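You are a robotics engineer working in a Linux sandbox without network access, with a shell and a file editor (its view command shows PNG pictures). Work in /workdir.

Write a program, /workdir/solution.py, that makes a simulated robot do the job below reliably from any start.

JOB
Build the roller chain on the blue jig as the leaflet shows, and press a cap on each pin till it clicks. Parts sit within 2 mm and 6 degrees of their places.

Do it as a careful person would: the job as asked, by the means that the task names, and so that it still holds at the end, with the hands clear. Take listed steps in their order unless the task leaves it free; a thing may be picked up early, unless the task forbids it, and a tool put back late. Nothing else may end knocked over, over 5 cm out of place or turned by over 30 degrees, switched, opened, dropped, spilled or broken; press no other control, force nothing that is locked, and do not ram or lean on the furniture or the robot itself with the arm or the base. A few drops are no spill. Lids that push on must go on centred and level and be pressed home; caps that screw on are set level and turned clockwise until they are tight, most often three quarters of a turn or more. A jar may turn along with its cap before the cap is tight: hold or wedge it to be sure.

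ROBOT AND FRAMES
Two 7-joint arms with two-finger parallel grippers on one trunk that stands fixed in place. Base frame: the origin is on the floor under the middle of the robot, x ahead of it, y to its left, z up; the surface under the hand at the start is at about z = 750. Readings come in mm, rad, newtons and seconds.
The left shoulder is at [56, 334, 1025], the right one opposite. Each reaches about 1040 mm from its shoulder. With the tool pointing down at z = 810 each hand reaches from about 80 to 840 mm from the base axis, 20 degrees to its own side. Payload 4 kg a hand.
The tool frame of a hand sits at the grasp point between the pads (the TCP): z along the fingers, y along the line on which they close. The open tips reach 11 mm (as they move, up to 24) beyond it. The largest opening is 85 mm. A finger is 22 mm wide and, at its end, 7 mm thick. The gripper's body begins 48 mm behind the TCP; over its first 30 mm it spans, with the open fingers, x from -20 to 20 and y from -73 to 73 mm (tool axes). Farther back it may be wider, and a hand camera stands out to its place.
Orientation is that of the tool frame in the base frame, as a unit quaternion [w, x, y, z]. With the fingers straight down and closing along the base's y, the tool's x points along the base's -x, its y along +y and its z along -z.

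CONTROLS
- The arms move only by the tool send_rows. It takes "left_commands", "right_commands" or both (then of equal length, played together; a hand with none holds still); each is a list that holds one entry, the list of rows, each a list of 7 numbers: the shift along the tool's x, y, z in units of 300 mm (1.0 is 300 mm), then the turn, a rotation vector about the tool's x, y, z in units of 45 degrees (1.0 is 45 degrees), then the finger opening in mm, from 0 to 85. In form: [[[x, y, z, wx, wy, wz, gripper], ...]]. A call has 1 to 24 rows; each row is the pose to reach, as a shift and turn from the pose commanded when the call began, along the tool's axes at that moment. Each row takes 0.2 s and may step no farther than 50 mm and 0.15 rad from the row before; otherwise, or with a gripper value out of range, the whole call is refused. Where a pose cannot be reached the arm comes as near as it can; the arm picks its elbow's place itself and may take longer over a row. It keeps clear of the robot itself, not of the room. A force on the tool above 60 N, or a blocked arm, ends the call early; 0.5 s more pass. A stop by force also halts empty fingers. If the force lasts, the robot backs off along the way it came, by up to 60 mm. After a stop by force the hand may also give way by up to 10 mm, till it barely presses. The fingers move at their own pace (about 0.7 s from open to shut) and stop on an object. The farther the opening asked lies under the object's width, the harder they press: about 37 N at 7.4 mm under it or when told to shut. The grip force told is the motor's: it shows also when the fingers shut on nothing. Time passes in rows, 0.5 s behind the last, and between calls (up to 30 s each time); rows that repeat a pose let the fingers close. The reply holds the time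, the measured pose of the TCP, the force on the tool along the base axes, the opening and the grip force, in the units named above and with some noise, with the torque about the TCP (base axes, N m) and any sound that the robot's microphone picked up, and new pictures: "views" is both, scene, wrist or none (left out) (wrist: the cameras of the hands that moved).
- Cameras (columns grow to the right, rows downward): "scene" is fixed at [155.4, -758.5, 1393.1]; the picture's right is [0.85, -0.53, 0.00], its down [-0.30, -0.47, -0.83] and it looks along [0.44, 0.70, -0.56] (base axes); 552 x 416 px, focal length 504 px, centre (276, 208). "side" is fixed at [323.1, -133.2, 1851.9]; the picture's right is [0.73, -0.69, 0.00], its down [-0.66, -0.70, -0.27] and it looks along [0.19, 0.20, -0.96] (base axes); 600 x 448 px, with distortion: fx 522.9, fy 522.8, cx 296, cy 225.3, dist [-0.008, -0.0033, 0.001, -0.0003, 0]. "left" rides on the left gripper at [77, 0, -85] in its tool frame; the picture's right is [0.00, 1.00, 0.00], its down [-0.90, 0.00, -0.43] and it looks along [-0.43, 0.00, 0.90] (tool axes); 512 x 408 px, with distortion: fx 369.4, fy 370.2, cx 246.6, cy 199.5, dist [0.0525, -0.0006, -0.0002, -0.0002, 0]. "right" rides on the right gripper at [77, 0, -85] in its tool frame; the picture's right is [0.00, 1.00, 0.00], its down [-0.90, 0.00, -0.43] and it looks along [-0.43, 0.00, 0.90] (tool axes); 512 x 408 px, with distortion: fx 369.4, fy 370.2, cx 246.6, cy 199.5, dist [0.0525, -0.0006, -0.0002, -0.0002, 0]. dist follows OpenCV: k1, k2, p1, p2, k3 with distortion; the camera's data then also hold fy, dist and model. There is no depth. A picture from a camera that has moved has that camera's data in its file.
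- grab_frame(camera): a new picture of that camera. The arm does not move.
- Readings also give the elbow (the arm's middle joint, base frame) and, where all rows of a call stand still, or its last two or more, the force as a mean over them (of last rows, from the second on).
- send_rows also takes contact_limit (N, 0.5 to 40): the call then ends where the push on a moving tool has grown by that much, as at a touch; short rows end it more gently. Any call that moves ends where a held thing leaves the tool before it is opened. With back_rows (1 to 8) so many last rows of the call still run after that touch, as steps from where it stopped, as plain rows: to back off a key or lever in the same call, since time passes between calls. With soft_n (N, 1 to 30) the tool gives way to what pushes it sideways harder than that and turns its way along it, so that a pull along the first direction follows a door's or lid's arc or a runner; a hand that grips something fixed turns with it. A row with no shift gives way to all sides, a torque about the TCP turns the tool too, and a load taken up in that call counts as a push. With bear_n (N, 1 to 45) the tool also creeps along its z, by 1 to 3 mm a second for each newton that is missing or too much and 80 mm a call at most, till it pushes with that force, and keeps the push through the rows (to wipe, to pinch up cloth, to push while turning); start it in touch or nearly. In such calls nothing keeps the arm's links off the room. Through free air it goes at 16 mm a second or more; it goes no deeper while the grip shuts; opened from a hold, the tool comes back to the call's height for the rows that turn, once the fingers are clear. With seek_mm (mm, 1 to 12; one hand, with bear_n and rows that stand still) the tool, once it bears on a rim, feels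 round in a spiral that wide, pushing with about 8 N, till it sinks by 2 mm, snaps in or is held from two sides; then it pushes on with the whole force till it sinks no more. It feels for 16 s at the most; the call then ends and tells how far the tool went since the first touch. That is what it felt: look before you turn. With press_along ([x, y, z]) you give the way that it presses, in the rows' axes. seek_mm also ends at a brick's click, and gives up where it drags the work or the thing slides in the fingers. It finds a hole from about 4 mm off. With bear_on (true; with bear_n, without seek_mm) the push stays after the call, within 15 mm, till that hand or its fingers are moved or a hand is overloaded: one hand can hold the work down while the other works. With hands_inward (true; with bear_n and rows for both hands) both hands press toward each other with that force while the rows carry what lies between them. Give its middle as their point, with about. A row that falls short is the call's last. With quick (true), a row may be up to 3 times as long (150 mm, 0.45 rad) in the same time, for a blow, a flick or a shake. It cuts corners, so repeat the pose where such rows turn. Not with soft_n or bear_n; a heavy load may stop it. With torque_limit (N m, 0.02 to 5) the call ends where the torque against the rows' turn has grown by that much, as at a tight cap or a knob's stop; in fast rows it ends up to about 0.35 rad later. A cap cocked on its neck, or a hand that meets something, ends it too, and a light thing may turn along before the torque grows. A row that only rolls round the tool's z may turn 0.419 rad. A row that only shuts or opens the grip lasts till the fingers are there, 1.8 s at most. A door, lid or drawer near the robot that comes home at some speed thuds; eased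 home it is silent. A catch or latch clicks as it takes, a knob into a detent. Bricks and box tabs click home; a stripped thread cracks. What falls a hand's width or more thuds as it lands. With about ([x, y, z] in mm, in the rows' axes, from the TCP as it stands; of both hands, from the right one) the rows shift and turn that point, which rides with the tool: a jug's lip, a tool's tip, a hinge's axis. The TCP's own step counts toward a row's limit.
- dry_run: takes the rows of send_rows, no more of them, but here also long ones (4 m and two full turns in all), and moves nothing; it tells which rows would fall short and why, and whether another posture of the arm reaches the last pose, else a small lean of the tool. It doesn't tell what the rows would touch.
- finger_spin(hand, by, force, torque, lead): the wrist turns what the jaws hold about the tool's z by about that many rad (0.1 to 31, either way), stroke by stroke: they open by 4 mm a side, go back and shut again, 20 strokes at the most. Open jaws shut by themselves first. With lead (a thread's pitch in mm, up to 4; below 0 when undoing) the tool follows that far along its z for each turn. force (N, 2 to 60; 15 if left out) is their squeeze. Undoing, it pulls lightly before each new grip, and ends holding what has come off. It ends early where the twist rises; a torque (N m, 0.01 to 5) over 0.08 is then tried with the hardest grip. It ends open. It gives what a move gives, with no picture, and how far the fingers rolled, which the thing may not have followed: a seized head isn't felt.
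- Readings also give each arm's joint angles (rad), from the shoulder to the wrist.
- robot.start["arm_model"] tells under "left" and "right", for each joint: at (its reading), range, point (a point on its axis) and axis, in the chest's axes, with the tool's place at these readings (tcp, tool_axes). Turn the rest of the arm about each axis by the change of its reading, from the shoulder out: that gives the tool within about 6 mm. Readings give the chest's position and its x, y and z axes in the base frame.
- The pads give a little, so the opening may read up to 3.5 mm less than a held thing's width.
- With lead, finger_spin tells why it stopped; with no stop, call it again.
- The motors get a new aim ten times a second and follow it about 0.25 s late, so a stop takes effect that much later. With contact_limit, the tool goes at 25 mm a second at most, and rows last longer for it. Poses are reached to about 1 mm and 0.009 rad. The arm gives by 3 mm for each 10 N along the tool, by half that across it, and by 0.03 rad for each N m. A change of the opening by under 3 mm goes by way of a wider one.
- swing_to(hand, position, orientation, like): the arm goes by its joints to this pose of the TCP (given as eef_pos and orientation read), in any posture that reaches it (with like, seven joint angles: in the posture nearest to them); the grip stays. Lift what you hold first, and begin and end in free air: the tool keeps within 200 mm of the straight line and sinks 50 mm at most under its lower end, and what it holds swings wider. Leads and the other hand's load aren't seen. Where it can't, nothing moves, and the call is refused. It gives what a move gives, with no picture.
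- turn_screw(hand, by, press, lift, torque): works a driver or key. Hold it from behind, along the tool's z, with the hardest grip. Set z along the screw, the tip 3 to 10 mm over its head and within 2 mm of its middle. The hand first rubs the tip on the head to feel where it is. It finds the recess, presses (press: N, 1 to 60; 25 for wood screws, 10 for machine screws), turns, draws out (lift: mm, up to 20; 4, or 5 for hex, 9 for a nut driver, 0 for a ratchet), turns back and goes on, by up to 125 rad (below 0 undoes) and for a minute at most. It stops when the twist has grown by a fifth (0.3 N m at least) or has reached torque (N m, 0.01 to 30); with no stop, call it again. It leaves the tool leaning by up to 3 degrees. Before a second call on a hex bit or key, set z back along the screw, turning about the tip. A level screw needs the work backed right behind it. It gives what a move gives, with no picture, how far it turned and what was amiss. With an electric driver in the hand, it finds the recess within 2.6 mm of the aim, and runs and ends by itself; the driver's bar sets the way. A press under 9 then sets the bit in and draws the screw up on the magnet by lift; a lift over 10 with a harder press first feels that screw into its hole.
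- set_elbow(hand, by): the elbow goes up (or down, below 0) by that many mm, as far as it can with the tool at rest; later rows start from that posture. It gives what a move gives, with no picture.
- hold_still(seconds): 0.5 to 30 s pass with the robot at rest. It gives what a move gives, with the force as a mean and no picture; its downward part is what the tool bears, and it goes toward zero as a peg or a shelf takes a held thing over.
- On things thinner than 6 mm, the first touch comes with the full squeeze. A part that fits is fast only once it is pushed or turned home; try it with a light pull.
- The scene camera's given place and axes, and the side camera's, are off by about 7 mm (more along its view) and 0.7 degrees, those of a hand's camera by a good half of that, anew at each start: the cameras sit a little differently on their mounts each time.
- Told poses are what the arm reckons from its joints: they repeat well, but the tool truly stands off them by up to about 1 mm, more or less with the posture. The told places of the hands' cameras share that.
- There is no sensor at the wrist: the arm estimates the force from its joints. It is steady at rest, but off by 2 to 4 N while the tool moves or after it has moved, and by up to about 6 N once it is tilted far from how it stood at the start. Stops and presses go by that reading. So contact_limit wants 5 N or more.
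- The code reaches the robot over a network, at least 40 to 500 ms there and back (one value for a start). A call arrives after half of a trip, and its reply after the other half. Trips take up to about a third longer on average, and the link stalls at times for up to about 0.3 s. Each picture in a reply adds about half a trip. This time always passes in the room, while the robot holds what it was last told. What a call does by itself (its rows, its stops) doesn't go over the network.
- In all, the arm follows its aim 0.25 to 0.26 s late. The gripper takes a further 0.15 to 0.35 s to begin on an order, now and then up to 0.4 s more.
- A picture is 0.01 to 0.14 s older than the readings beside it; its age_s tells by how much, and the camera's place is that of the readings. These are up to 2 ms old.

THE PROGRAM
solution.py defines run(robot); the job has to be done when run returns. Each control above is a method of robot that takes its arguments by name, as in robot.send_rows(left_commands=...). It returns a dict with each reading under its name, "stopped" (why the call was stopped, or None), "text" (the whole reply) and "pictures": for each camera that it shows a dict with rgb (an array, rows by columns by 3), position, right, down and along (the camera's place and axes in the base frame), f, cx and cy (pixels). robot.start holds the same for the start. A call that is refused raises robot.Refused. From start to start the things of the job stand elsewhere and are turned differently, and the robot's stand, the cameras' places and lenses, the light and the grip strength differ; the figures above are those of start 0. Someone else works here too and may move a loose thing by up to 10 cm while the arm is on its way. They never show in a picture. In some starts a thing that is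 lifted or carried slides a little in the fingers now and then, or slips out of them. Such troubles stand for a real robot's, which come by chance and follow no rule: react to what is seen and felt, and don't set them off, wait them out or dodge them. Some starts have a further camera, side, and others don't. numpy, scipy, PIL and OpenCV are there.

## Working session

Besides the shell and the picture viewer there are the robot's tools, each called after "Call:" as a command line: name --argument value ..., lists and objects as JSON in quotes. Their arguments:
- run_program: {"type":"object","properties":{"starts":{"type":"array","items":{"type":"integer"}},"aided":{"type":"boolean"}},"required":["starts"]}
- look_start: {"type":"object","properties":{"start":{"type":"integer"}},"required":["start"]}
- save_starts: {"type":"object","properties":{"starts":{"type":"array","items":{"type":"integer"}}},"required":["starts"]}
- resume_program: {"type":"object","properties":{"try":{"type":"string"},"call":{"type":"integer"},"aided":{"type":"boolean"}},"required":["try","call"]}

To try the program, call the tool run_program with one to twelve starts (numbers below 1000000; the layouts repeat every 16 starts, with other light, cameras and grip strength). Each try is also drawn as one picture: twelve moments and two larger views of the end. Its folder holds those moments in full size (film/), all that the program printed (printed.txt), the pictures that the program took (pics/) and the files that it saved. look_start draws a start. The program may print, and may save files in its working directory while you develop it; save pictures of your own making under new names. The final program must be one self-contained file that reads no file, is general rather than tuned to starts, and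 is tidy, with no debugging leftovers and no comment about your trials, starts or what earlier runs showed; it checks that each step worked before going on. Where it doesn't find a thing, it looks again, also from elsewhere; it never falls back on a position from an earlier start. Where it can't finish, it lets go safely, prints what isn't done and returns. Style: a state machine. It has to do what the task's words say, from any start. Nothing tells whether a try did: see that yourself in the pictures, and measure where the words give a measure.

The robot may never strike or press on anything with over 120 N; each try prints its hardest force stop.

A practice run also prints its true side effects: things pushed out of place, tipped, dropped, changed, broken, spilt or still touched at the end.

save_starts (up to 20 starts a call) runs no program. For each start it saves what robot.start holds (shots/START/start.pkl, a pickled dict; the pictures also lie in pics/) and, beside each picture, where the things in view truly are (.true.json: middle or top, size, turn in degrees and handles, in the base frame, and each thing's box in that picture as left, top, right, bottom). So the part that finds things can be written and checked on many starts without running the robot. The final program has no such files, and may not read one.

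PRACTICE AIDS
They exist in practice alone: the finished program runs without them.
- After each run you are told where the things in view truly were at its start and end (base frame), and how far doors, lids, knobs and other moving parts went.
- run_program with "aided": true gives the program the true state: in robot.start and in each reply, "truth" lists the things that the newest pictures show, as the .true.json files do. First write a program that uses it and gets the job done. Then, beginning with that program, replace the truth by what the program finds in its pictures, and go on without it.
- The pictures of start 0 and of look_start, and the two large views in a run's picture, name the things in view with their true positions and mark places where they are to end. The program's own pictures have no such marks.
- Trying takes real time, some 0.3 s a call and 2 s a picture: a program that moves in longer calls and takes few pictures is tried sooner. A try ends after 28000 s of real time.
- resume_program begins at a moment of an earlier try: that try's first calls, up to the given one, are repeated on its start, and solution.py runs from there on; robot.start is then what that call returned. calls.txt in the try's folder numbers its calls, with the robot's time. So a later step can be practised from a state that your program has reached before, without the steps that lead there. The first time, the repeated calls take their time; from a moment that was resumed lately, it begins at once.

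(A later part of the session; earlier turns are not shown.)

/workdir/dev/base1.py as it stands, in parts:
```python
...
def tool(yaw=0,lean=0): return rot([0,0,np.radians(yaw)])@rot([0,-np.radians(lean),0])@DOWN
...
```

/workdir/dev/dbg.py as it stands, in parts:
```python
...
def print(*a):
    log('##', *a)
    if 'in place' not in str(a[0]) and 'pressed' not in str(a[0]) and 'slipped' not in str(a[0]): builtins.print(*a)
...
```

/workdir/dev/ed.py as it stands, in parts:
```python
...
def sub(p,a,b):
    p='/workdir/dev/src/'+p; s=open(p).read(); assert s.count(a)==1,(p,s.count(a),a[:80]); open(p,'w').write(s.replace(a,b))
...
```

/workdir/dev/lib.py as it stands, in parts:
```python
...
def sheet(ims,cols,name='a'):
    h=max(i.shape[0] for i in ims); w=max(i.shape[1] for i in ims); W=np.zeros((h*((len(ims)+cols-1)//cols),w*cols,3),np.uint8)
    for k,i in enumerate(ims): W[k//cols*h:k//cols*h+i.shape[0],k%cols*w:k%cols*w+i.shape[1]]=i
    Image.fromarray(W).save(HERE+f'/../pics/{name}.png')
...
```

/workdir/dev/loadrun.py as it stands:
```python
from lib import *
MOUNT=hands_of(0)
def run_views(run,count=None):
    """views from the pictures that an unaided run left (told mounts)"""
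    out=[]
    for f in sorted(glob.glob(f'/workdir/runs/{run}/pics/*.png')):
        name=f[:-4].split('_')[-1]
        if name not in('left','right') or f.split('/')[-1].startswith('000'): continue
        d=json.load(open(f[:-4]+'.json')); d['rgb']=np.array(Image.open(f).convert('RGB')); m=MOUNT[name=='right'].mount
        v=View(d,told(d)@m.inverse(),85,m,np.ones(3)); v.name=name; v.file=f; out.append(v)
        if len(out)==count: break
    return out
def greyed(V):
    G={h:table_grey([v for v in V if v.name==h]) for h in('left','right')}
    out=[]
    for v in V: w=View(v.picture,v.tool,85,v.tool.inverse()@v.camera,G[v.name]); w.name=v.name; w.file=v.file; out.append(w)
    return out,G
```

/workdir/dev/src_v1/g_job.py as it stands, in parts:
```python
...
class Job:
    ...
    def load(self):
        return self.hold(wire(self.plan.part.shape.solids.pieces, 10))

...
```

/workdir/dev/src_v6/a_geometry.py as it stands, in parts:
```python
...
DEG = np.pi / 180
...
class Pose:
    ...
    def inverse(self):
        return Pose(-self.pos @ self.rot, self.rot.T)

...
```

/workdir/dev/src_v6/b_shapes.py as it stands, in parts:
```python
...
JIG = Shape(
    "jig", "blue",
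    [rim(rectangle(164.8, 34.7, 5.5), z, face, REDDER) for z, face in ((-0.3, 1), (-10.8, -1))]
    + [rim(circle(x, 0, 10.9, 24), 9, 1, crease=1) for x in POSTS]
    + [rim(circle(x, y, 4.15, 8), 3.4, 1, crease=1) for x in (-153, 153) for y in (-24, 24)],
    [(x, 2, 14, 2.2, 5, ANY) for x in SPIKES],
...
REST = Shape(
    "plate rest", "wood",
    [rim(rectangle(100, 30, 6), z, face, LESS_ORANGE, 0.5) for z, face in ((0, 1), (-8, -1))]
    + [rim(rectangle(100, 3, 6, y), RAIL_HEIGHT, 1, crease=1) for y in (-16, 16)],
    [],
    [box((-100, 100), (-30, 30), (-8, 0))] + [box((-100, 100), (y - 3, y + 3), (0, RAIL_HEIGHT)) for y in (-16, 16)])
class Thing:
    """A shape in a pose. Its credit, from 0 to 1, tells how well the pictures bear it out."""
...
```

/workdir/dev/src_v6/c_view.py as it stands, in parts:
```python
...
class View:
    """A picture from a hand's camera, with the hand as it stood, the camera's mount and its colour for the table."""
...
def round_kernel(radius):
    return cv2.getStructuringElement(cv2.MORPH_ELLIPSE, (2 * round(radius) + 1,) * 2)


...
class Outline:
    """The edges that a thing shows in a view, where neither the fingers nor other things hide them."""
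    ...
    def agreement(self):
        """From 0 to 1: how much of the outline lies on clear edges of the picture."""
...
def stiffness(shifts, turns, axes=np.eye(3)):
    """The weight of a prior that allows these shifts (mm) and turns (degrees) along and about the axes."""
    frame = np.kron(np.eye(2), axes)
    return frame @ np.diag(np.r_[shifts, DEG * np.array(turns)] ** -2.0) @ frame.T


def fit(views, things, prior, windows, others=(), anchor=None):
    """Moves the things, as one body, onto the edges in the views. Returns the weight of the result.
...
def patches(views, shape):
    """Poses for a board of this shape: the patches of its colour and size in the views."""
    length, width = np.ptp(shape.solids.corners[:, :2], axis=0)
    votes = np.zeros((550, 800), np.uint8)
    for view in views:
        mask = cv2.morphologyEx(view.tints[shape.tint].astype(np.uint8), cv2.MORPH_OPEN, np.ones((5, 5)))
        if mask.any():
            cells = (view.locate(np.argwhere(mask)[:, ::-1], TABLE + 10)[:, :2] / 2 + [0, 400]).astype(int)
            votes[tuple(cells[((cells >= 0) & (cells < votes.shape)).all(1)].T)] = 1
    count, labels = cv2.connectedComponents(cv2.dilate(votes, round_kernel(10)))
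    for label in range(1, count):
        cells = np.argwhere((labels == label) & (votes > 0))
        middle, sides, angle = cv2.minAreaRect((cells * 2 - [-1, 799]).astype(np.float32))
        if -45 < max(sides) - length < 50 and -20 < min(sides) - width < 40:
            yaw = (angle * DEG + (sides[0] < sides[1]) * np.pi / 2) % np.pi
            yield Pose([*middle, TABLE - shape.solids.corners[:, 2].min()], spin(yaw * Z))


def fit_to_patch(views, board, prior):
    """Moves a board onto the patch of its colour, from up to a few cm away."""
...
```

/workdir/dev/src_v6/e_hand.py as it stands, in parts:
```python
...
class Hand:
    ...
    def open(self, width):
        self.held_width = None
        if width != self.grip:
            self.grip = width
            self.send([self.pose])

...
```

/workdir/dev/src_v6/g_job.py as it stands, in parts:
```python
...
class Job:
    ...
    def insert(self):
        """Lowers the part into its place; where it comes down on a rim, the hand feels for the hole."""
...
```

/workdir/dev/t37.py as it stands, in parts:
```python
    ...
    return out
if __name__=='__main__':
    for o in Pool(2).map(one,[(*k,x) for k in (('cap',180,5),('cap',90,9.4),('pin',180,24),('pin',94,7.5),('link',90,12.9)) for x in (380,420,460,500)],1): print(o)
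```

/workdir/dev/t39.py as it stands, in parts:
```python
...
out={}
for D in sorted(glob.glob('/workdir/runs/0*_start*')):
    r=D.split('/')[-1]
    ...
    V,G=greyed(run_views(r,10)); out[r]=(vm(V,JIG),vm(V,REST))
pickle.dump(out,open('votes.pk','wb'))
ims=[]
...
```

View /workdir/pics/a.png

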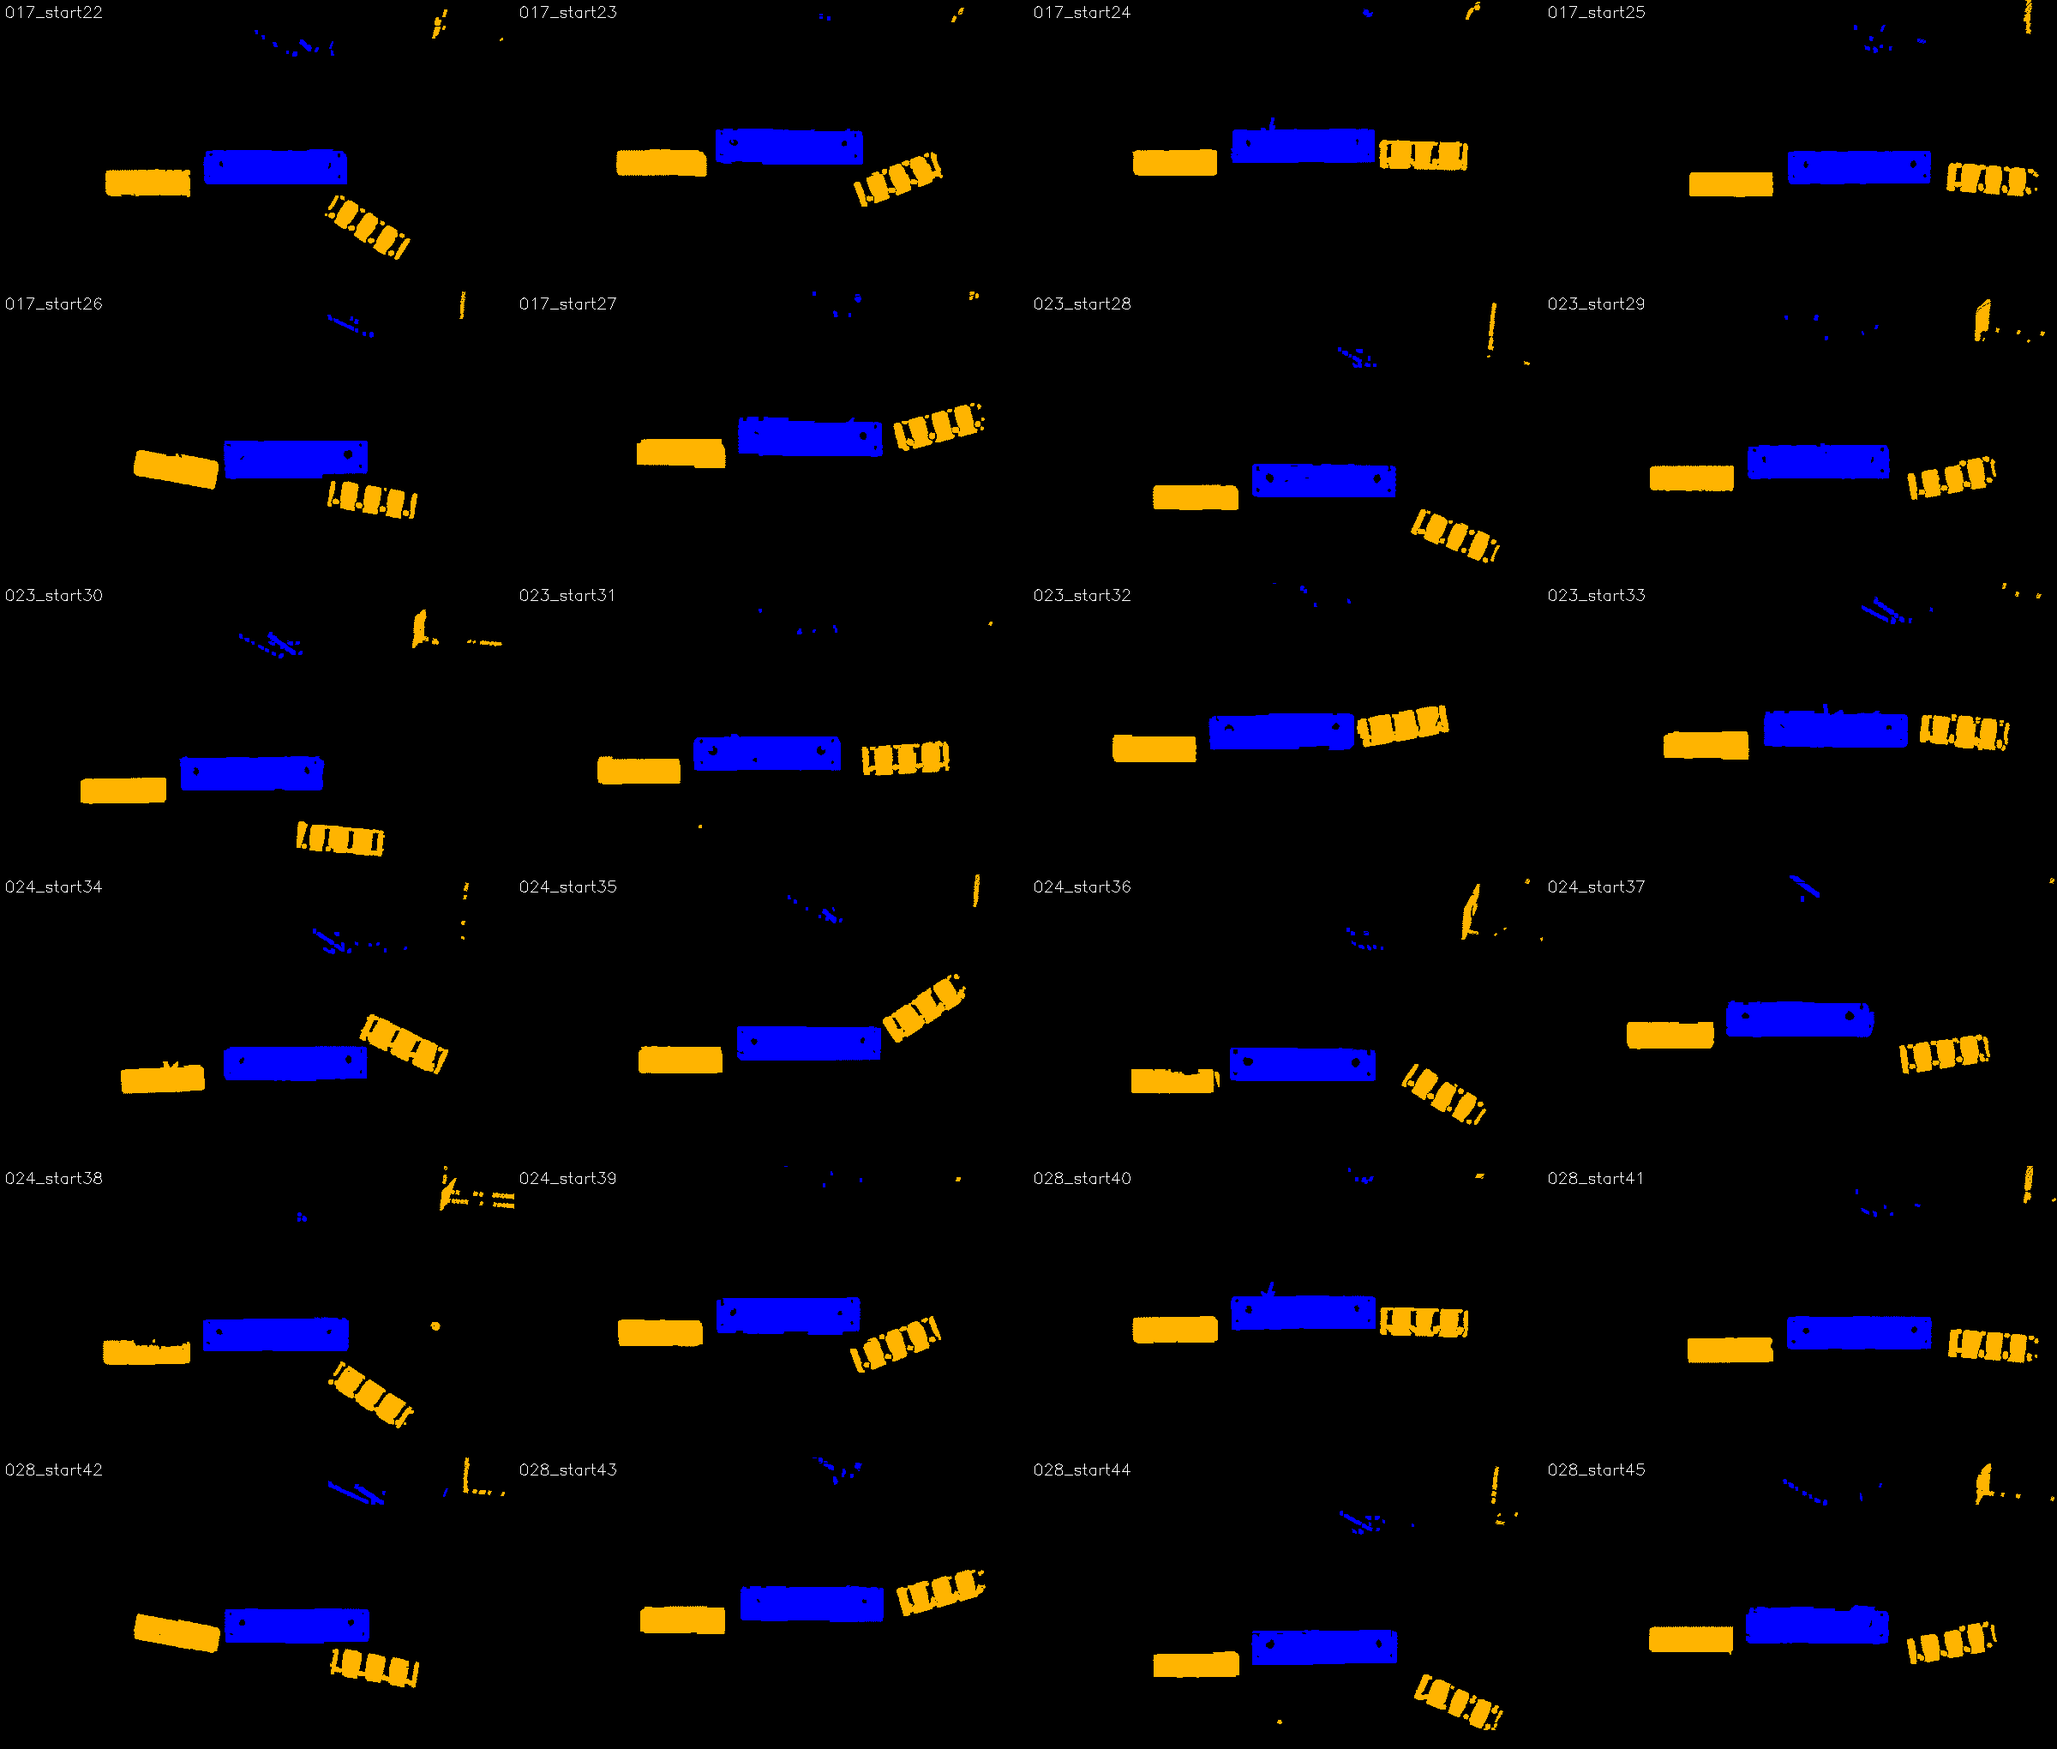

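```bash
cd /workdir/dev; cat > t40.py <<'EOF'
from lib import *
out=pickle.load(open('votes.pk','rb'))
def rects(votes,shape,c,o):
    length, width = np.ptp(shape.solids.corners[:, :2], axis=0)
    solid=cv2.morphologyEx(cv2.morphologyEx(votes,cv2.MORPH_CLOSE,round_kernel(c)),cv2.MORPH_OPEN,round_kernel(o))
    count, labels = cv2.connectedComponents(solid)
    res=[]
    for label in range(1, count):
        cells = np.argwhere(labels == label)
        middle, sides, angle = cv2.minAreaRect((cells * 2 - [-1, 799]).astype(np.float32))
        yaw = (angle * DEG + (sides[0] < sides[1]) * np.pi / 2) % np.pi
        res.append(f"({middle[0]:.0f},{middle[1]:.0f},{yaw/DEG:.0f}) {max(sides)-length:+.0f} {min(sides)-width:+.0f}")
    return res,solid
ims=[]
for r,(a,b) in out.items():
    (ra,sa),(rb,sb)=rects(a,JIG,10,7),rects(b,REST,10,7)
    print(r[4:],ra,'|',rb)
    im=np.dstack([sb*255,sb*180,sa*255])[::-1,::-1][60:400,100:700].copy(); cv2.putText(im,r,(5,20),0,.6,(255,255,255)); ims.append(im[::2,::2])
sheet(ims,4,'a')
EOF
export OMP_NUM_THREADS=1 OPENBLAS_NUM_THREADS=1; timeout 500 python3 t40.py
```

```text
start22 ['(591,-43,90) +3 +11'] | ['(449,-257,57) +2 +7', '(554,255,91) -3 +1']
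start23 ['(638,-42,90) +13 +13'] | ['(562,-296,111) +3 +9', '(601,256,89) +10 +1']
start24 ['(645,-40,90) +5 +19'] | ['(601,258,90) -6 -0', '(618,-322,88) +3 +7']
start25 ['(589,-139,90) +3 +7', '(874,-174,90) -299 -39'] | ['(561,-447,85) +6 +7', '(549,160,90) -6 -4']
start26 ['(587,-90,90) +5 +19'] | ['(494,-269,81) +5 +5', '(568,189,80) -4 +8']
start27 ['(641,-91,90) +7 +21'] | ['(602,210,90) +6 +6', '(664,-392,105) +9 +9']
start28 ['(539,-90,90) +5 +7', '(823,-173,45) -281 -31'] | ['(409,-398,68) +3 +7', '(500,210,90) -2 -2']
start29 ['(584,-44,90) +1 +13'] | ['(544,-356,101) +5 +10', '(544,252,90) -6 -2', '(909,-429,177) -124 -22']
start30 ['(536,12,90) +5 +9', '(829,-55,73) -242 -25'] | ['(381,-194,85) +2 +2', '(495,312,91) -1 -1', '(855,-381,0) -172 -32']
start31 ['(585,10,90) +13 +15'] | ['(543,309,90) -8 +4', '(569,-314,95) +2 +11']
start32 ['(633,10,90) +9 +15'] | ['(594,306,90) -6 +2', '(646,-273,100) +11 +8']
start33 ['(645,-84,90) +5 +27', '(912,-195,63) -258 -34'] | ['(601,218,90) -2 +4', '(633,-384,83) +6 +15']
start34 ['(539,-89,90) +3 +11', '(819,-178,90) -283 -25'] | ['(507,220,92) -6 +11', '(584,-342,64) +5 +7']
start35 ['(586,-88,90) +5 +9', '(885,-135,0) -301 -41'] | ['(548,212,90) -6 +2', '(669,-360,123) +6 +8']
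start36 ['(537,-40,90) +9 +7', '(826,-175,90) -289 -31'] | ['(464,-371,61) +0 +11', '(497,257,90) +4 -4']
start37 ['(641,-1,89) +15 +14'] | ['(562,-339,99) +7 +7', '(604,302,90) +2 +2']
start38 ['(588,-44,90) +9 +9'] | ['(443,-265,57) +2 +3', '(545,258,90) +2 -4', '(903,-565,90) -72 -16', '(923,-456,0) -136 -10', '(960,-632,141) -143 -31']
start39 ['(629,-40,90) +5 +17'] | ['(563,-290,111) +10 +10', '(590,259,89) -3 +1']
start40 ['(646,-41,91) +7 +26'] | ['(598,258,91) -2 +0', '(615,-323,88) +4 +6']
start41 ['(591,-139,90) +7 +7'] | ['(560,-450,85) +4 +6', '(550,162,90) -2 -2']
start42 ['(587,-93,90) +7 +11', '(896,-241,63) -282 -37'] | ['(489,-274,80) +4 +5', '(570,187,80) -0 +4']
start43 ['(639,-95,90) +3 +15'] | ['(601,207,90) -4 +4', '(667,-397,105) +1 +8']
start44 ['(537,-92,90) +9 +11', '(824,-190,104) -256 -34', '(1088,-81,90) -281 -47'] | ['(406,-404,65) +4 +6', '(496,208,91) -1 -2']
start45 ['(591,-41,90) +3 +21'] | ['(547,-355,101) +6 +9', '(555,254,90) -6 -0', '(916,-429,0) -146 -28']
```

View /workdir/pics/a.png

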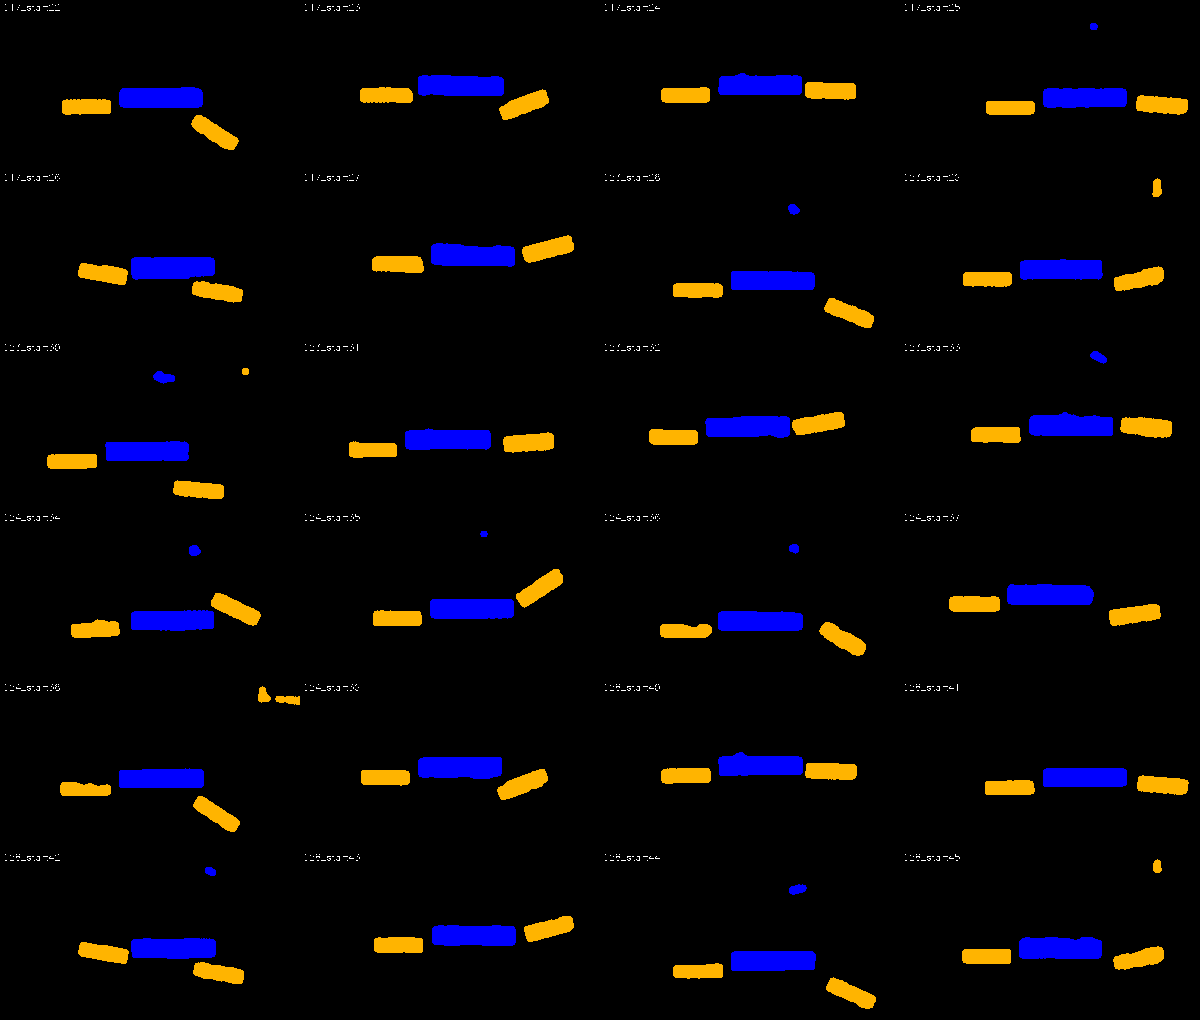

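```bash
cd /workdir/dev; cat ed.py; cat > /tmp/e.py <<'EOF'
import sys; sys.path.insert(0,'/workdir/dev')
from ed import *
sub('c_view','''    count, labels = cv2.connectedComponents(cv2.dilate(votes, round_kernel(10)))
    for label in range(1, count):
        cells = np.argwhere((labels == label) & (votes > 0))
        middle, sides, angle = cv2.minAreaRect((cells * 2 - [-1, 799]).astype(np.float32))
        if -45 < max(sides) - length < 50 and -20 < min(sides) - width < 40:
''','''    filled = cv2.morphologyEx(votes, cv2.MORPH_CLOSE, round_kernel(10))
    count, labels = cv2.connectedComponents(cv2.morphologyEx(filled, cv2.MORPH_OPEN, round_kernel(7)))
    for label in range(1, count):
        middle, sides, angle = cv2.minAreaRect((np.argwhere(labels == label) * 2 - [-1, 799]).astype(np.float32))
        if 0.77 < max(sides) / length < 1.25 and 0.6 < min(sides) / width < 2:
''')
EOF
python3 /tmp/e.py; grep -n "0.77" src/c_view.py; cat src/e_hand.py
```

```text
import re
def sub(p,a,b):
    p='/workdir/dev/src/'+p; s=open(p).read(); assert s.count(a)==1,(p,s.count(a),a[:80]); open(p,'w').write(s.replace(a,b))
def between(p,a,b,new):
    """replace from marker a up to (not including) marker b"""
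    p='/workdir/dev/src/'+p; s=open(p).read(); i=s.index(a); j=s.index(b,i+1) if b else len(s); open(p,'w').write(s[:i]+new+s[j:])
# ---------------------------------------------------------------- moving a hand

UPPER_ARM, FOREARM, WRIST_TO_TCP = 420.8, 314.4, 310.0
OPEN = 85


class Dropped(Exception):
    """The held part has left the fingers."""


class Blocked(Exception):
    """The hand did not get to where it was sent."""


def paced(poses, step):
    """Poses along the line through the given ones, each within a row's reach of the one before."""
    twists = [after.twist_from(before) for before, after in zip(poses, poses[1:])]
    lengths = np.cumsum([0] + [max(norm(twist[:3]) / step, norm(twist[3:]) / 0.125, 1e-6) for twist in twists])
    marks = np.interp(np.linspace(0, lengths[-1], int(np.ceil(lengths[-1])) + 1)[1:], lengths, range(len(poses)))
    legs = np.minimum(marks.astype(int), len(twists) - 1)
    return [poses[leg].nudged((mark - leg) * twists[leg]) for mark, leg in zip(marks, legs)]


class Hand:
    """One arm with its gripper and its camera."""

    def __init__(self, robot, name):
        self.robot, self.name, self.side = robot, name, 1 if name == "left" else -1
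        first, second = robot.start["arm_model"][name]["point"][:2]
        self.shoulder = np.add(robot.start["chest position"], [first[0], first[1], second[2]])
        self.grip, self.held_width, self.clicked = OPEN, None, False
        self.read(robot.start)
        picture = robot.start["pictures"][name]
        axes = Rotation.from_matrix(np.transpose([picture["right"], picture["down"], picture["along"]])).as_matrix()
        self.mount, self.grey = self.pose.inverse() @ Pose(picture["position"], axes), np.ones(3)
        self.home = Pose([400, 470 * self.side, 1040], tool_rot(self.side * 120 * DEG))

    def read(self, reply):
        """Takes in the readings, and raises Dropped where they show that the held part is gone."""
        w, x, y, z = reply[f"{self.name}_orientation"]
        self.pose = Pose(reply[f"{self.name}_eef_pos"], Rotation.from_quat([x, y, z, w]).as_matrix())
        self.opening = max(reply[f"{self.name}_opening"], 0)
        self.joints, self.elbow = reply[f"{self.name}_joint angles"], reply[f"{self.name}_elbow"]
        self.stopped = reply["stopped"]
        if self.held_width and (self.opening < self.held_width - 6 or "left the tool" in (self.stopped or "")):
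            self.held_width = None
            raise Dropped

    def call(self, control, **arguments):
        """Uses one of the robot's controls, and listens for a cap that clicks home or pops off."""
        try:
            reply = control(**arguments)
        except self.robot.Refused as refusal:
            raise Blocked from refusal
        heard = " ".join(line for line in reply["text"].splitlines() if line.startswith("heard"))
        self.clicked = (self.clicked or "snap" in heard or "click" in heard) and "pop" not in heard
        return reply

    def wrist(self, tool):
        return tool.pos - WRIST_TO_TCP * tool.rot[:, 2] - self.shoulder

    def posture(self, tool):
        """With the elbow up: the elbow's place, and the angles of the three wrist joints."""
        wrist = self.wrist(tool)
        way = unit(wrist)
        along = (UPPER_ARM ** 2 - FOREARM ** 2 + wrist @ wrist) / (2 * norm(wrist))
        elbow = along * way + np.sqrt(max(UPPER_ARM ** 2 - along ** 2, 1)) * unit(Z - way * way[2])
        forearm = unit(wrist - elbow)
        hinge, bend = cross(elbow, forearm), cross(forearm, tool.rot[:, 2])
        return elbow + self.shoulder, (np.arctan2(cross(hinge, bend) @ forearm, hinge @ bend),
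                                       np.arccos(forearm @ tool.rot[:, 2]),
                                       self.side * np.arctan2(-bend @ tool.rot[:, 0], -bend @ tool.rot[:, 1]))

    def strain(self, tool):
        """How awkward the pose is for this arm; infinite where it can't be reached."""
        wrist, lean = self.wrist(tool), np.arccos(np.clip(-tool.rot[2, 2], -1, 1))
        span, from_other_shoulder = norm(wrist), norm(wrist + 2 * self.shoulder * Y)
        if not 340 < span < 705 or from_other_shoulder < 250 or lean > 74 * DEG:
            return np.inf
        twist, bend, roll = self.posture(tool)[1]
        if abs(twist) > 2.1 or not 0.3 < bend < 1.85 or abs(roll) > 2.4:
            return np.inf
        return (lean / (15 * DEG)) ** 2 + (max(span - 640, 0) / 35) ** 2 + (roll / 1.8) ** 4 + (twist / 1.5) ** 2

    def send(self, poses, **options):
        """Moves through the poses, and tells whether the hand was stopped on the way."""
        for first in range(0, len(poses), 24):
            steps = [self.pose.inverse() @ pose for pose in poses[first:first + 24]]
            rows = [np.r_[step.pos / 300, rotvec_of(step.rot) / (45 * DEG), self.grip].tolist() for step in steps]
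            self.read(self.call(self.robot.send_rows, **{f"{self.name}_commands": [rows]}, **options))
            if self.stopped or first + 24 < len(poses) and self.misses(poses[first + 23], 4):
                return True
        return False

    def misses(self, goal, tolerance):
        twist = goal.twist_from(self.pose)
        return norm(twist[:3]) > tolerance or norm(twist[3:]) > tolerance / 200

    def move(self, goal, step=20, **options):
        return self.send(paced([self.pose, goal], step), **options)

    def rise(self, height):
        goal = self.pose.raised(height)
        self.move(goal)
        if self.pose.pos[2] < goal.pos[2] - 3:
            self.move(goal)

    def lower(self, goal, force=7):
        """Moves slowly, as far as the first touch."""
        return self.move(goal, 5, contact_limit=force)

    def press(self, force, shift=None, **options):
        """Bears down with that force, standing still or moving by the shift."""
        poses = [self.pose] * 2 if shift is None else paced([self.pose, Pose(shift) @ self.pose], 2.6)
        self.send(poses, bear_n=force, press_along=(-Z @ self.pose.rot).tolist(), **options)

    def open(self, width):
        self.held_width = None
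        if width != self.grip:
            self.grip = width
            self.send([self.pose])

    def view(self):
        return View(self.call(self.robot.grab_frame, camera=self.name)["pictures"][self.name],
                    self.pose, self.opening, self.mount, self.grey)

    def renewed(self, view):
        """An earlier view of this hand's camera, with the present calibration."""
        return View(view.picture, view.tool, view.opening, self.mount, self.grey)

    def route(self, goal):
        """The way to the goal, within reach, turning in the direction that the last joint allows."""
        start = tool_angles(self.pose.rot)
        turn = wrap(tool_angles(goal.rot) - start)
        swing = np.subtract(*(np.arctan2(wrist[1], wrist[0]) for wrist in map(self.wrist, (goal, self.pose))))
        roll = self.joints[6] - self.side * (turn[0] - swing)
        turn[0] -= self.side * 2 * np.pi * round((self.posture(goal)[1][2] - roll) / (2 * np.pi))
        poses = []
        for share in np.linspace(0, 1, 41):
            yaw, *tilts = start + share * turn
            upright = 1 - min(abs(turn[0]) / 2, 1) * np.sin(np.pi * share)
            pose = Pose(self.pose.pos + share * (goal.pos - self.pose.pos), tool_rot(yaw, *np.multiply(tilts, upright)))
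            wrist = self.wrist(pose)
            pose.pos[:2] -= unit(wrist[:2]) * max(norm(wrist) - 712, 0) * np.sin(np.pi * share) ** 0.2
            poses.append(pose)
        return poses

    def travel(self, goal, room, load=np.zeros((0, 3))):
        """Goes up, across and down to the goal, with hand and load (points in the tool frame) clear of all things."""
        for _ in range(3):
            sag = self.posture(self.pose)[0][2] - self.elbow[2]
            if sag > 70:
                self.read(self.call(self.robot.set_elbow, hand=self.name, by=float(sag)))
            route = self.route(goal)
            cruise = max(pose.pos[2] + room.lack_in_passing(pose, self.opening, load) for pose in route)
            across = [pose.raised(max(cruise - pose.pos[2], 0)) for pose in route]
            step = 30 if self.held_width else 44
            legs = [leg for leg in ([self.pose, across[0]], across, [across[-1], goal])
                    if leg[0].distance(leg[-1], 100) > 0.5]
            self.send([pose for leg in legs for pose in paced(leg, step)])
            if not self.misses(goal, 6):
                return
        raise Blocked

Traceback (most recent call last):
  File "/tmp/e.py", line 3, in <module>
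    sub('c_view','''    count, labels = cv2.connectedComponents(cv2.dilate(votes, round_kernel(10)))
    ~~~^^^^^^^^^^^^^^^^^^^^^^^^^^^^^^^^^^^^^^^^^^^^^^^^^^^^^^^^^^^^^^^^^^^^^^^^^^^^^^^^^^^^^^^^^^^^^
  File "/workdir/dev/ed.py", line 3, in sub
    p='/workdir/dev/src/'+p; s=open(p).read(); assert s.count(a)==1,(p,s.count(a),a[:80]); open(p,'w').write(s.replace(a,b))
                               ~~~~^^^
FileNotFoundError: [Errno 2] No such file or directory: '/workdir/dev/src/c_view'
```

```bash
cd /workdir/dev; cat src/f_plan.py; nproc; free -g
```

```text
# ---------------------------------------------------------------- planning grips and places

def wire(pieces, step):
    """Points about a step apart on the lines between the corners of each piece."""
    points = np.concatenate([np.linspace(a, b, int(norm(np.subtract(a, b)) / step) + 2)
                             for piece in pieces for a, b in combinations(piece, 2)])
    return points[np.unique((points / [step / 1.5, step / 1.5, step / 3]).round(), axis=0, return_index=True)[1]]


@lru_cache(maxsize=None)
def finger_points(opening):
    pieces = finger_solids(opening).pieces
    return np.r_[np.concatenate(pieces), wire(pieces[:4], 4), wire(pieces[4:], 9)]


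# The gripper's body, the camera and the wrist, in the tool frame.
BODY_POINTS = wire([box((-20, 20), (-40, 40), (-48, -78)), box((50, 108), (-24, 24), (-74, -118)),
                    disc(0, -78, -170, 45), disc(0, -170, -330, 55)], 18)


class Room:
    """The free space over the table."""

    def __init__(self, relief):
        self.relief, self.near, self.far = relief, relief.widened(2), relief.widened(9)

    @staticmethod
    def sunk(relief, points):
        return (relief.at(points) - points[:, 2]).max()

    def lack(self, tool, openings):
        """How far the tool has to rise to stand clear, with the fingers at each of these openings."""
        fingers = np.concatenate([finger_points(round(opening)) for opening in openings])
        return max(self.sunk(self.near, tool(fingers)) + 0.7, self.sunk(self.far, tool(BODY_POINTS)) + 8, 0)

    def lack_in_passing(self, tool, opening, load):
        points = tool(np.r_[finger_points(round(opening / 5) * 5), BODY_POINTS, load])
        return max(self.sunk(self.far, points) + 18, TABLE + 35 - points[:, 2].min())

    def cleared(self, tool):
        """The pose, raised till the open hand passes over all things."""
        return tool.raised(max(self.lack_in_passing(tool, OPEN, [Z]), 0))

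    @cached_property
    def space(self):
        """For each spot of the table, how far away the nearest thing is."""
        return Relief(cv2.distanceTransform((self.relief.heights < TABLE + 1).astype(np.uint8), cv2.DIST_L2, 3))

    def free_spots(self):
        """Places on the table, in reach of both hands, that are far from all things."""
        spots = np.array(box(range(380, 661, 20), range(-200, 201, 20), [TABLE]))
        space = self.space.at(spots)
        merit = np.minimum(space, 80) - 0.1 * np.linalg.norm(spots - [470, 0, TABLE], axis=1)
        chosen = []
        for k in np.argsort(-merit):
            if space[k] > 55 and all(norm(spots[k] - spot) > 70 for spot in chosen):
                chosen.append(spots[k])
        return chosen[:8]

    def viewpoint(self, hand, spot, distance, yaws):
        """The least awkward pose from which the hand's camera sees the spot ahead of the fingers, or None."""
        aim = hand.mount([0, -0.12 * distance, distance])
        rots = [tool_rot(yaw * DEG, lean * DEG) for yaw in yaws for lean in (0, -12, -24, -36, 12, 24)]
        poses = [(pose, self.cleared(pose)) for pose in (Pose(spot - rot @ aim, rot) for rot in rots)]
        cost, pose = min(((hand.strain(clear) + norm(clear.pos - pose.pos) / 5, clear) for pose, clear in poses),
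                         key=itemgetter(0))
        return pose if cost < 30 else None


class Slot:
    """A part's place in the jig's frame, and how far above that place it first meets a spike or a pin."""

    def __init__(self, name, shape, x, z, entry):
        self.name, self.shape, self.pose, self.entry = name, shape, Pose([x, 0, z]), entry


STEPS = [[Slot(f"pin {k + 1}", PIN, x, 24, SPIKE_HEIGHT) for k, x in enumerate(SPIKES)],
         [Slot(f"lower plate {k + 1}", PLATE, x, 6, 44) for k, x in enumerate((-PITCH, PITCH))],
         [Slot(f"roller link {k + 1}", LINK, x, 23.4, 40) for k, x in enumerate((-2 * PITCH, 0, 2 * PITCH))],
         [Slot(f"upper plate {k + 1}", PLATE, x, 41, 9) for k, x in enumerate((-PITCH, PITCH))],
         [Slot(f"cap {k + 1}", CAP, x, 49, 4) for k, x in enumerate(SPIKES)]]
SLOTS = [slot for step in STEPS for slot in step]

# Where along its z a part is gripped, its width there, and how far the tips go past that point, at best and at least.
Grip = namedtuple("Grip", "z width bite least_bite")
GRIPS = {PIN: Grip(6, 12, 12, 2), CAP: Grip(0, 19, 4, 0), PLATE: Grip(0, 20, 4, 0), LINK: Grip(0, 20, 11, 1)}
LINK_LENGTH = 76
HOOK_TILT = 32 * DEG
YAWS = [spin(yaw * DEG * Z) for yaw in range(0, 360, 15)]
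LEANS = (0, -8, 8, -16, 16, -24, 24, -32, 32, -40, 40, -48, -58, -66)


def closings(part):
    """The directions along which the fingers may close on the part, each with the part's width there."""
    x, y, z = part.pose.rot.T
    width = GRIPS[part.shape].width
    if part.shape in ROUND:
        level = unit(cross(Z, z)) if abs(z[2]) < 0.999 else x
        ways = [spin(angle * DEG * z) @ level for angle in range(0, 360, 15)]
        ends = [(z, part.shape.height), (-z, part.shape.height)]
        return [(way, span) for way, span in [*product(ways, [width]), *ends] if abs(way[2]) < 0.15]
    if part.shape is LINK and abs(y[2]) > 0.8:
        return [(x, LINK_LENGTH), (-x, LINK_LENGTH)]
    return [(y, width), (-y, width)] if abs(y[2]) < 0.4 else []


def hooks(way, up):
    """Tilts of the shut tool that dip one corner of its tips into a face, leaning more or less toward the way."""
    onto_face = spin(unit(cross(Z, up)) * np.arccos(np.clip(up[2], 0.87, 1)))
    for swing, x, y in product(DEG * np.array([0, -40, 40, -70, 70]), (-1, 1), (-1, 1)):
        ahead = spin(swing * Z) @ way
        upright = tool_rot(np.arctan2(ahead[1], ahead[0]) - np.arctan2(y, -x))
        yield swing, onto_face @ spin(HOOK_TILT * cross(Z, ahead)) @ upright, np.array([9 * x, 7 * y, tip_reach(0)])


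# A way to move a part: the tool's poses at both ends, the opening to come with, and the slot (None: the table).
# With an opening of 0, the part is not gripped but dragged.
Plan = namedtuple("Plan", "cost hand part pick width opening put slot")
NO_PLAN = Plan(200, *[None] * 7)
EASY_COST, DRAG_COST = 6, 12


class Planner:
    """Finds the best way to bring one part to a slot, or else to a better place or stance on the table."""

    def __init__(self, scene, part, slots, failed):
        self.scene, self.part, self.slots, self.failed = scene, part, slots, failed
        self.room, self.grip = scene.room(part), GRIPS[part.shape]
        self.spots, self.turns = self.room.free_spots(), settled(part.shape, part.pose.rot)[1]

    def effort(self, hand, tool, lift):
        """A cost for bringing the tool to this pose from above, and more where it has failed before."""
        repeats = sum(norm(tool.pos - pose.pos) < 15 and tool.distance(pose, 60) < 15 for pose in self.failed)
        return max(hand.strain(tool), hand.strain(tool.raised(lift))) + 8 * repeats

    def looseness(self, hold, width):
        """A cost for holding the part off the middle of the pads."""
        x, _, z = hold(self.grip.z * Z)
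        short = (self.grip.bite - tip_reach(width) + z) / (self.grip.bite - self.grip.least_bite)
        return 3 * max(short, 0) ** 2 + (x / 6) ** 2 if short <= 1 and abs(x) < 9 else np.inf

    def picks(self, hands):
        """The tool's poses for gripping the part: cost, hand, pose and the part's width."""
        for (way, width), lean in product(closings(self.part), LEANS):
            down = spin(-lean * DEG * way) @ unit(way * way[2] - Z)
            middle = self.part.pose(self.grip.z * Z * (width == self.grip.width))
            tool = Pose(middle - (tip_reach(width) - self.grip.bite) * down, np.c_[cross(way, down), way, down])
            for hand in hands:
                yield self.effort(hand, tool, 45), hand, tool, width

    def targets(self, rot, closing):
        """Poses that the part, gripped in this rotation, may be put down in: cost, pose and slot."""
        for slot in self.slots if self.turns == 0 else ():
            for yaw in YAWS[::1 if self.part.shape in ROUND else 12]:
                yield 0, self.scene.jig.pose @ slot.pose @ Pose(rot=yaw), slot
        for angle in (0, 90, -90) if self.turns else (0,):
            rest, turns = settled(self.part.shape, spin(angle * DEG * closing) @ rot)
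            for rank, spot in enumerate(self.spots) if turns <= self.turns else ():
                cost = 8 * bool(self.slots) + 0.5 * rank
                if turns == self.turns > 0:
                    cost += 60 + 10 * sum(norm((spot - pose.pos)[:2]) < 40 for pose in [self.part.pose, *self.failed])
                for yaw in YAWS:
                    askew = turns == 1 and abs((yaw @ rest.rot)[1, 2]) < 0.9
                    yield cost + 12 * askew, Pose(spot, yaw) @ rest, None

    def puts(self, hand, tool, hold, width, limit):
        """The ways to put the held part down that cost less than the limit, cheapest first."""
        options, grip_pose = [], hold.inverse()
        for cost, target, slot in self.targets(tool.rot @ hold.rot, tool.rot[:, 1]):
            put = target @ grip_pose
            if cost < limit and (slot is None or put.rot[2, 2] < -0.83):
                cost += self.effort(hand, put, slot.entry + 25 if slot else 25)
                options.append((cost + 0.05 * abs(put.rot - tool.rot).sum(), target, put, slot))
        for cost, target, put, slot in sorted((option for option in options if option[0] < limit), key=itemgetter(0)):
            yield cost, target, put.raised(self.room.lack(put, (width, min(width + 12, OPEN)))), slot

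    def catches(self, way):
        """Where a finger's corner can catch the part to pull it that way: the spot, the way out, the trailing end."""
        pose, shape = self.part.pose, self.part.shape
        up = pose.rot[:, 2] * np.sign(pose.rot[2, 2])
        if shape not in ROUND and up[2] > 0.4:
            return [(pose(x * X) + (shape.height / 2 - 2) * up + 1.5 * way, up, pose(-x * X)) for x in ENDS]
        top = np.r_[pose.pos[:2], pose(shape.solids.corners)[:, 2].max() - 5]
        return [(top - 7 * way, Z, top - PITCH * way)]

    def towed(self, spot, tail, shifts):
        """The part's points at each shift of the spot, with its other end trailing behind."""
        body, heading = self.part.pose(wire(self.part.shape.solids.pieces, 6)) - spot, (spot - tail) * [1, 1, 0]
        for shift in shifts:
            now = unit((spot + shift - tail) * [1, 1, 0])
            tail = spot + shift - norm(heading) * now
            yield Pose(spot + shift, spin(np.arctan2(cross(heading, now)[2], heading @ now) * Z))(body)

    def pulls(self):
        """The ways to pull the part into the open: cost, spot, way out and shifts."""
        for yaw in YAWS:
            shifts = np.outer(np.arange(0, 91, 6), yaw @ X)
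            for spot, up, tail in self.catches(yaw @ X):
                bodies = list(self.towed(spot, tail, shifts))
                jams = np.array([np.clip(self.room.relief.at(body) - body[:, 2] - 1.5, 0, 6).mean() for body in bodies])
                for last in (5, 10, 15):
                    if self.scene.in_the_open(bodies[last]).all():
                        repeats = sum(norm((spot + shifts[last] - pose.pos)[:2]) < 30 for pose in self.failed)
                        waist = np.linalg.norm(bodies[last] - bodies[last].mean(0), axis=1) < 15
                        crowding = np.clip(17 - self.room.space.at(bodies[last][waist]).min(), 0, 6)
                        cost = 0.2 * last + 3 * np.maximum(jams[:last + 1] - jams[0], 0).sum() + 2 * crowding
                        yield DRAG_COST + cost + 8 * repeats, spot, up, shifts[:last + 1]

    def best_drag(self, hands):
        """The cheapest pull that a hand can make without touching anything else."""
        best = NO_PLAN
        for cost, spot, up, shifts in sorted(self.pulls(), key=itemgetter(0)):
            for swing, rot, corner in hooks(unit(shifts[-1]), up) if cost < best.cost else ():
                path = [Pose(spot + shift - rot @ corner, rot) for shift in shifts]
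                for hand in hands:
                    total = cost + 3 * swing ** 2 + max(hand.strain(path[0]), hand.strain(path[-1])) / 2
                    if total < best.cost:
                        total += 4 * self.room.lack(path[0], [0])
                        total += 2 * max(self.room.lack(tool, [0]) for tool in path[1::2])
                    if total < best.cost:
                        best = Plan(total, hand, self.part, path[0], 0, 0, path[-1], None)
        return best

    def best_grip(self, hands):
        """The cheapest pair of a pick and a put. Of the picks that hold the part alike, only the cheapest is tried."""
        best, cheapest = NO_PLAN, {}
        for cost, hand, tool, width in sorted(self.picks(hands), key=itemgetter(0)):
            if cost >= best.cost:
                break
            for margin, tightness in ((16, 0), (9, 2)):
                openings = (width, min(width + margin / 2, OPEN), min(width + margin, OPEN))
                pick = tool.raised(self.room.lack(tool, openings))
                hold = pick.inverse() @ self.part.pose
                so_far = cost + tightness + self.looseness(hold, width)
                facing = self.part.shape in ROUND or hold.rot[1].sum() > 0
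                kind = hand, width, facing, *hold.pos.round(), *hold.rot[:, 2].round(2)
                if so_far >= best.cost or round(so_far) >= cheapest.get(kind, np.inf):
                    continue
                cheapest[kind] = round(so_far)
                for put_cost, target, put, slot in self.puts(hand, pick, hold, width, best.cost - so_far):
                    hold = put.inverse() @ target
                    total = cost + tightness + put_cost + self.looseness(hold, width)
                    pick = self.part.pose @ hold.inverse()
                    if total < best.cost and self.room.lack(pick, openings) < 0.3:
                        best = Plan(total, hand, self.part, pick, width, openings[-1], put, slot)
                    if cost + put_cost > best.cost - 0.3:
                        break
        return best

    def best_push(self, hands, working):
        """A plan that only brings a hand over the part, for choice the working hand."""
        poses = [Pose(self.part.pose.pos + 65 * Z, yaw @ FINGERS_DOWN) for yaw in YAWS]
        cost, hand, over = min(((self.effort(hand, pose, -35) + 3 * (hand is not working), hand, pose)
                                for hand, pose in product(hands, poses)), key=itemgetter(0))
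        return Plan(cost, hand, self.part, over, 0, 0, over, self.slots[0])

    def best(self, hands):
        """The plan to follow, or None."""
        plan = self.best_grip(hands)
        if plan.cost > DRAG_COST and (self.part.shape is PLATE or plan is NO_PLAN):
            plan = min(plan, self.best_drag(hands), key=itemgetter(0))
        return plan if plan.hand else None
2
               total        used        free      shared  buff/cache   available
Mem:               3           0           3           0           0           3
Swap:              0           0           0
```

```bash
cd /workdir/dev; sed -i "s/sub('c_view',/sub('c_view.py',/" /tmp/e.py; python3 /tmp/e.py; grep -n "0.77" src/c_view.py; cat > t41.py <<'EOF'
from loadrun import *
from multiprocessing import Pool
def one(r):
    n=10 if r=='028_start40' else 18
    V0=run_views(r,n); _,G=greyed(V0[:10])
    V=[]
    for v in V0: w=View(v.picture,v.tool,85,v.tool.inverse()@v.camera,G[v.name]); w.name=v.name; V.append(w)
    guess=next(patches(V[:10],JIG),None)
    s=f"{r} "
    for h in ('left','right'):
        s+=' | '
        for v in V:
            if v.name!=h: continue
            jig = Thing(JIG, guess); sh=Outline(v, jig).share
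            if sh < 0.3: continue
            fit_to_patch([v], jig, stiffness([10, 10, 10], [0.5, 0.5, 2]))
            fit([v], [jig], stiffness([10, 10, 10], [1, 1, 2]), (4, 3, 2, 2))
            s+=f"{Outline(v, jig).agreement():.2f} "
    return s
if __name__=='__main__':
    cv2.setNumThreads(1)
    R=[D.split('/')[-1] for D in sorted(glob.glob('/workdir/runs/0*_start*'))]
    for s in Pool(2).map(one,[r for r in R if int(r[:3]) in (17,23,24,28)],1): print(s)
EOF
export OMP_NUM_THREADS=1 OPENBLAS_NUM_THREADS=1; timeout 550 python3 t41.py
```

```text
218:        if 0.77 < max(sides) / length < 1.25 and 0.6 < min(sides) / width < 2:
017_start22  | 0.66 0.76 0.64 0.61 0.46 0.64  | 0.75 0.80 0.75 0.63 0.57 0.69 
017_start23  | 0.71 0.76 0.63 0.77 0.75 0.65  | 0.70 0.80 0.69 0.66 0.48 0.70 
017_start24  | 0.72 0.75 0.60 0.68 0.64 0.66  | 0.77 0.77 0.57 0.44 0.58 0.68 
017_start25  | 0.74 0.65 0.78 0.74 0.63  | 0.77 0.77 0.78 0.68 0.63 0.34 0.66 
017_start26  | 0.70 0.65 0.62 0.66 0.73  | 0.74 0.78 0.78 0.61 0.39 0.52 0.57 
017_start27  | 0.71 0.80 0.47 0.70 0.73 0.61  | 0.70 0.65 0.75 0.46 0.42 0.32 0.62 
023_start28  | 0.69 0.50 0.54 0.50 0.50  | 0.76 0.74 0.39 0.59 0.27 0.63 
023_start29  | 0.52 0.79 0.72 0.74 0.63 0.78  | 0.77 0.84 0.75 0.74 0.63 0.72 
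023_start30  | 0.76 0.75 0.68 0.50 0.77  | 0.75 0.70 0.67 0.46 0.71 
023_start31  | 0.70 0.41 0.67 0.68 0.59 0.71  | 0.72 0.77 0.66 0.66 0.53 0.72 
023_start32  | 0.67 0.79 0.61 0.61 0.67 0.70  | 0.74 0.77 0.56 0.68 0.75 0.76 
023_start33  | 0.67 0.80 0.58 0.74 0.73 0.76  | 0.63 0.79 0.81 0.69 0.67 0.65 0.37 
024_start34  | 0.72 0.57 0.59 0.55 0.60  | 0.76 0.75 0.64 0.62 0.34 0.67 
024_start35  | 0.69 0.63 0.54 0.63 0.68  | 0.78 0.77 0.77 0.65 0.64 0.56 0.70 
024_start36  | 0.74 0.70 0.66 0.50 0.70  | 0.78 0.71 0.66 0.52 0.68 
024_start37  | 0.72 0.81 0.69 0.63 0.74 0.39  | 0.73 0.78 0.66 0.46 0.69 0.75 
024_start38  | 0.69 0.71 0.51 0.57 0.43 0.64  | 0.77 0.80 0.63 0.67 0.51 0.72 
024_start39  | 0.41 0.71 0.51 0.68 0.64 0.28  | 0.73 0.80 0.65 0.66 0.45 0.72 
028_start40  | 0.76 0.78  | 0.73 0.77 
028_start41  | 0.74 0.64 0.78 0.77 0.66  | 0.74 0.75 0.76 0.56 0.59 0.57 0.61 
028_start42  | 0.72 0.58 0.73 0.65 0.60  | 0.80 0.79 0.80 0.70 0.67 0.35 0.68 
028_start43  | 0.72 0.78 0.54 0.67 0.67 0.66  | 0.80 0.74 0.78 0.50 0.45 0.32 0.66 
028_start44  | 0.80 0.73 0.69 0.54 0.66  | 0.77 0.75 0.68 0.72 0.56 0.73 
028_start45  | 0.71 0.77 0.67 0.64 0.60 0.68  | 0.75 0.80 0.72 0.71 0.42 0.68 
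```

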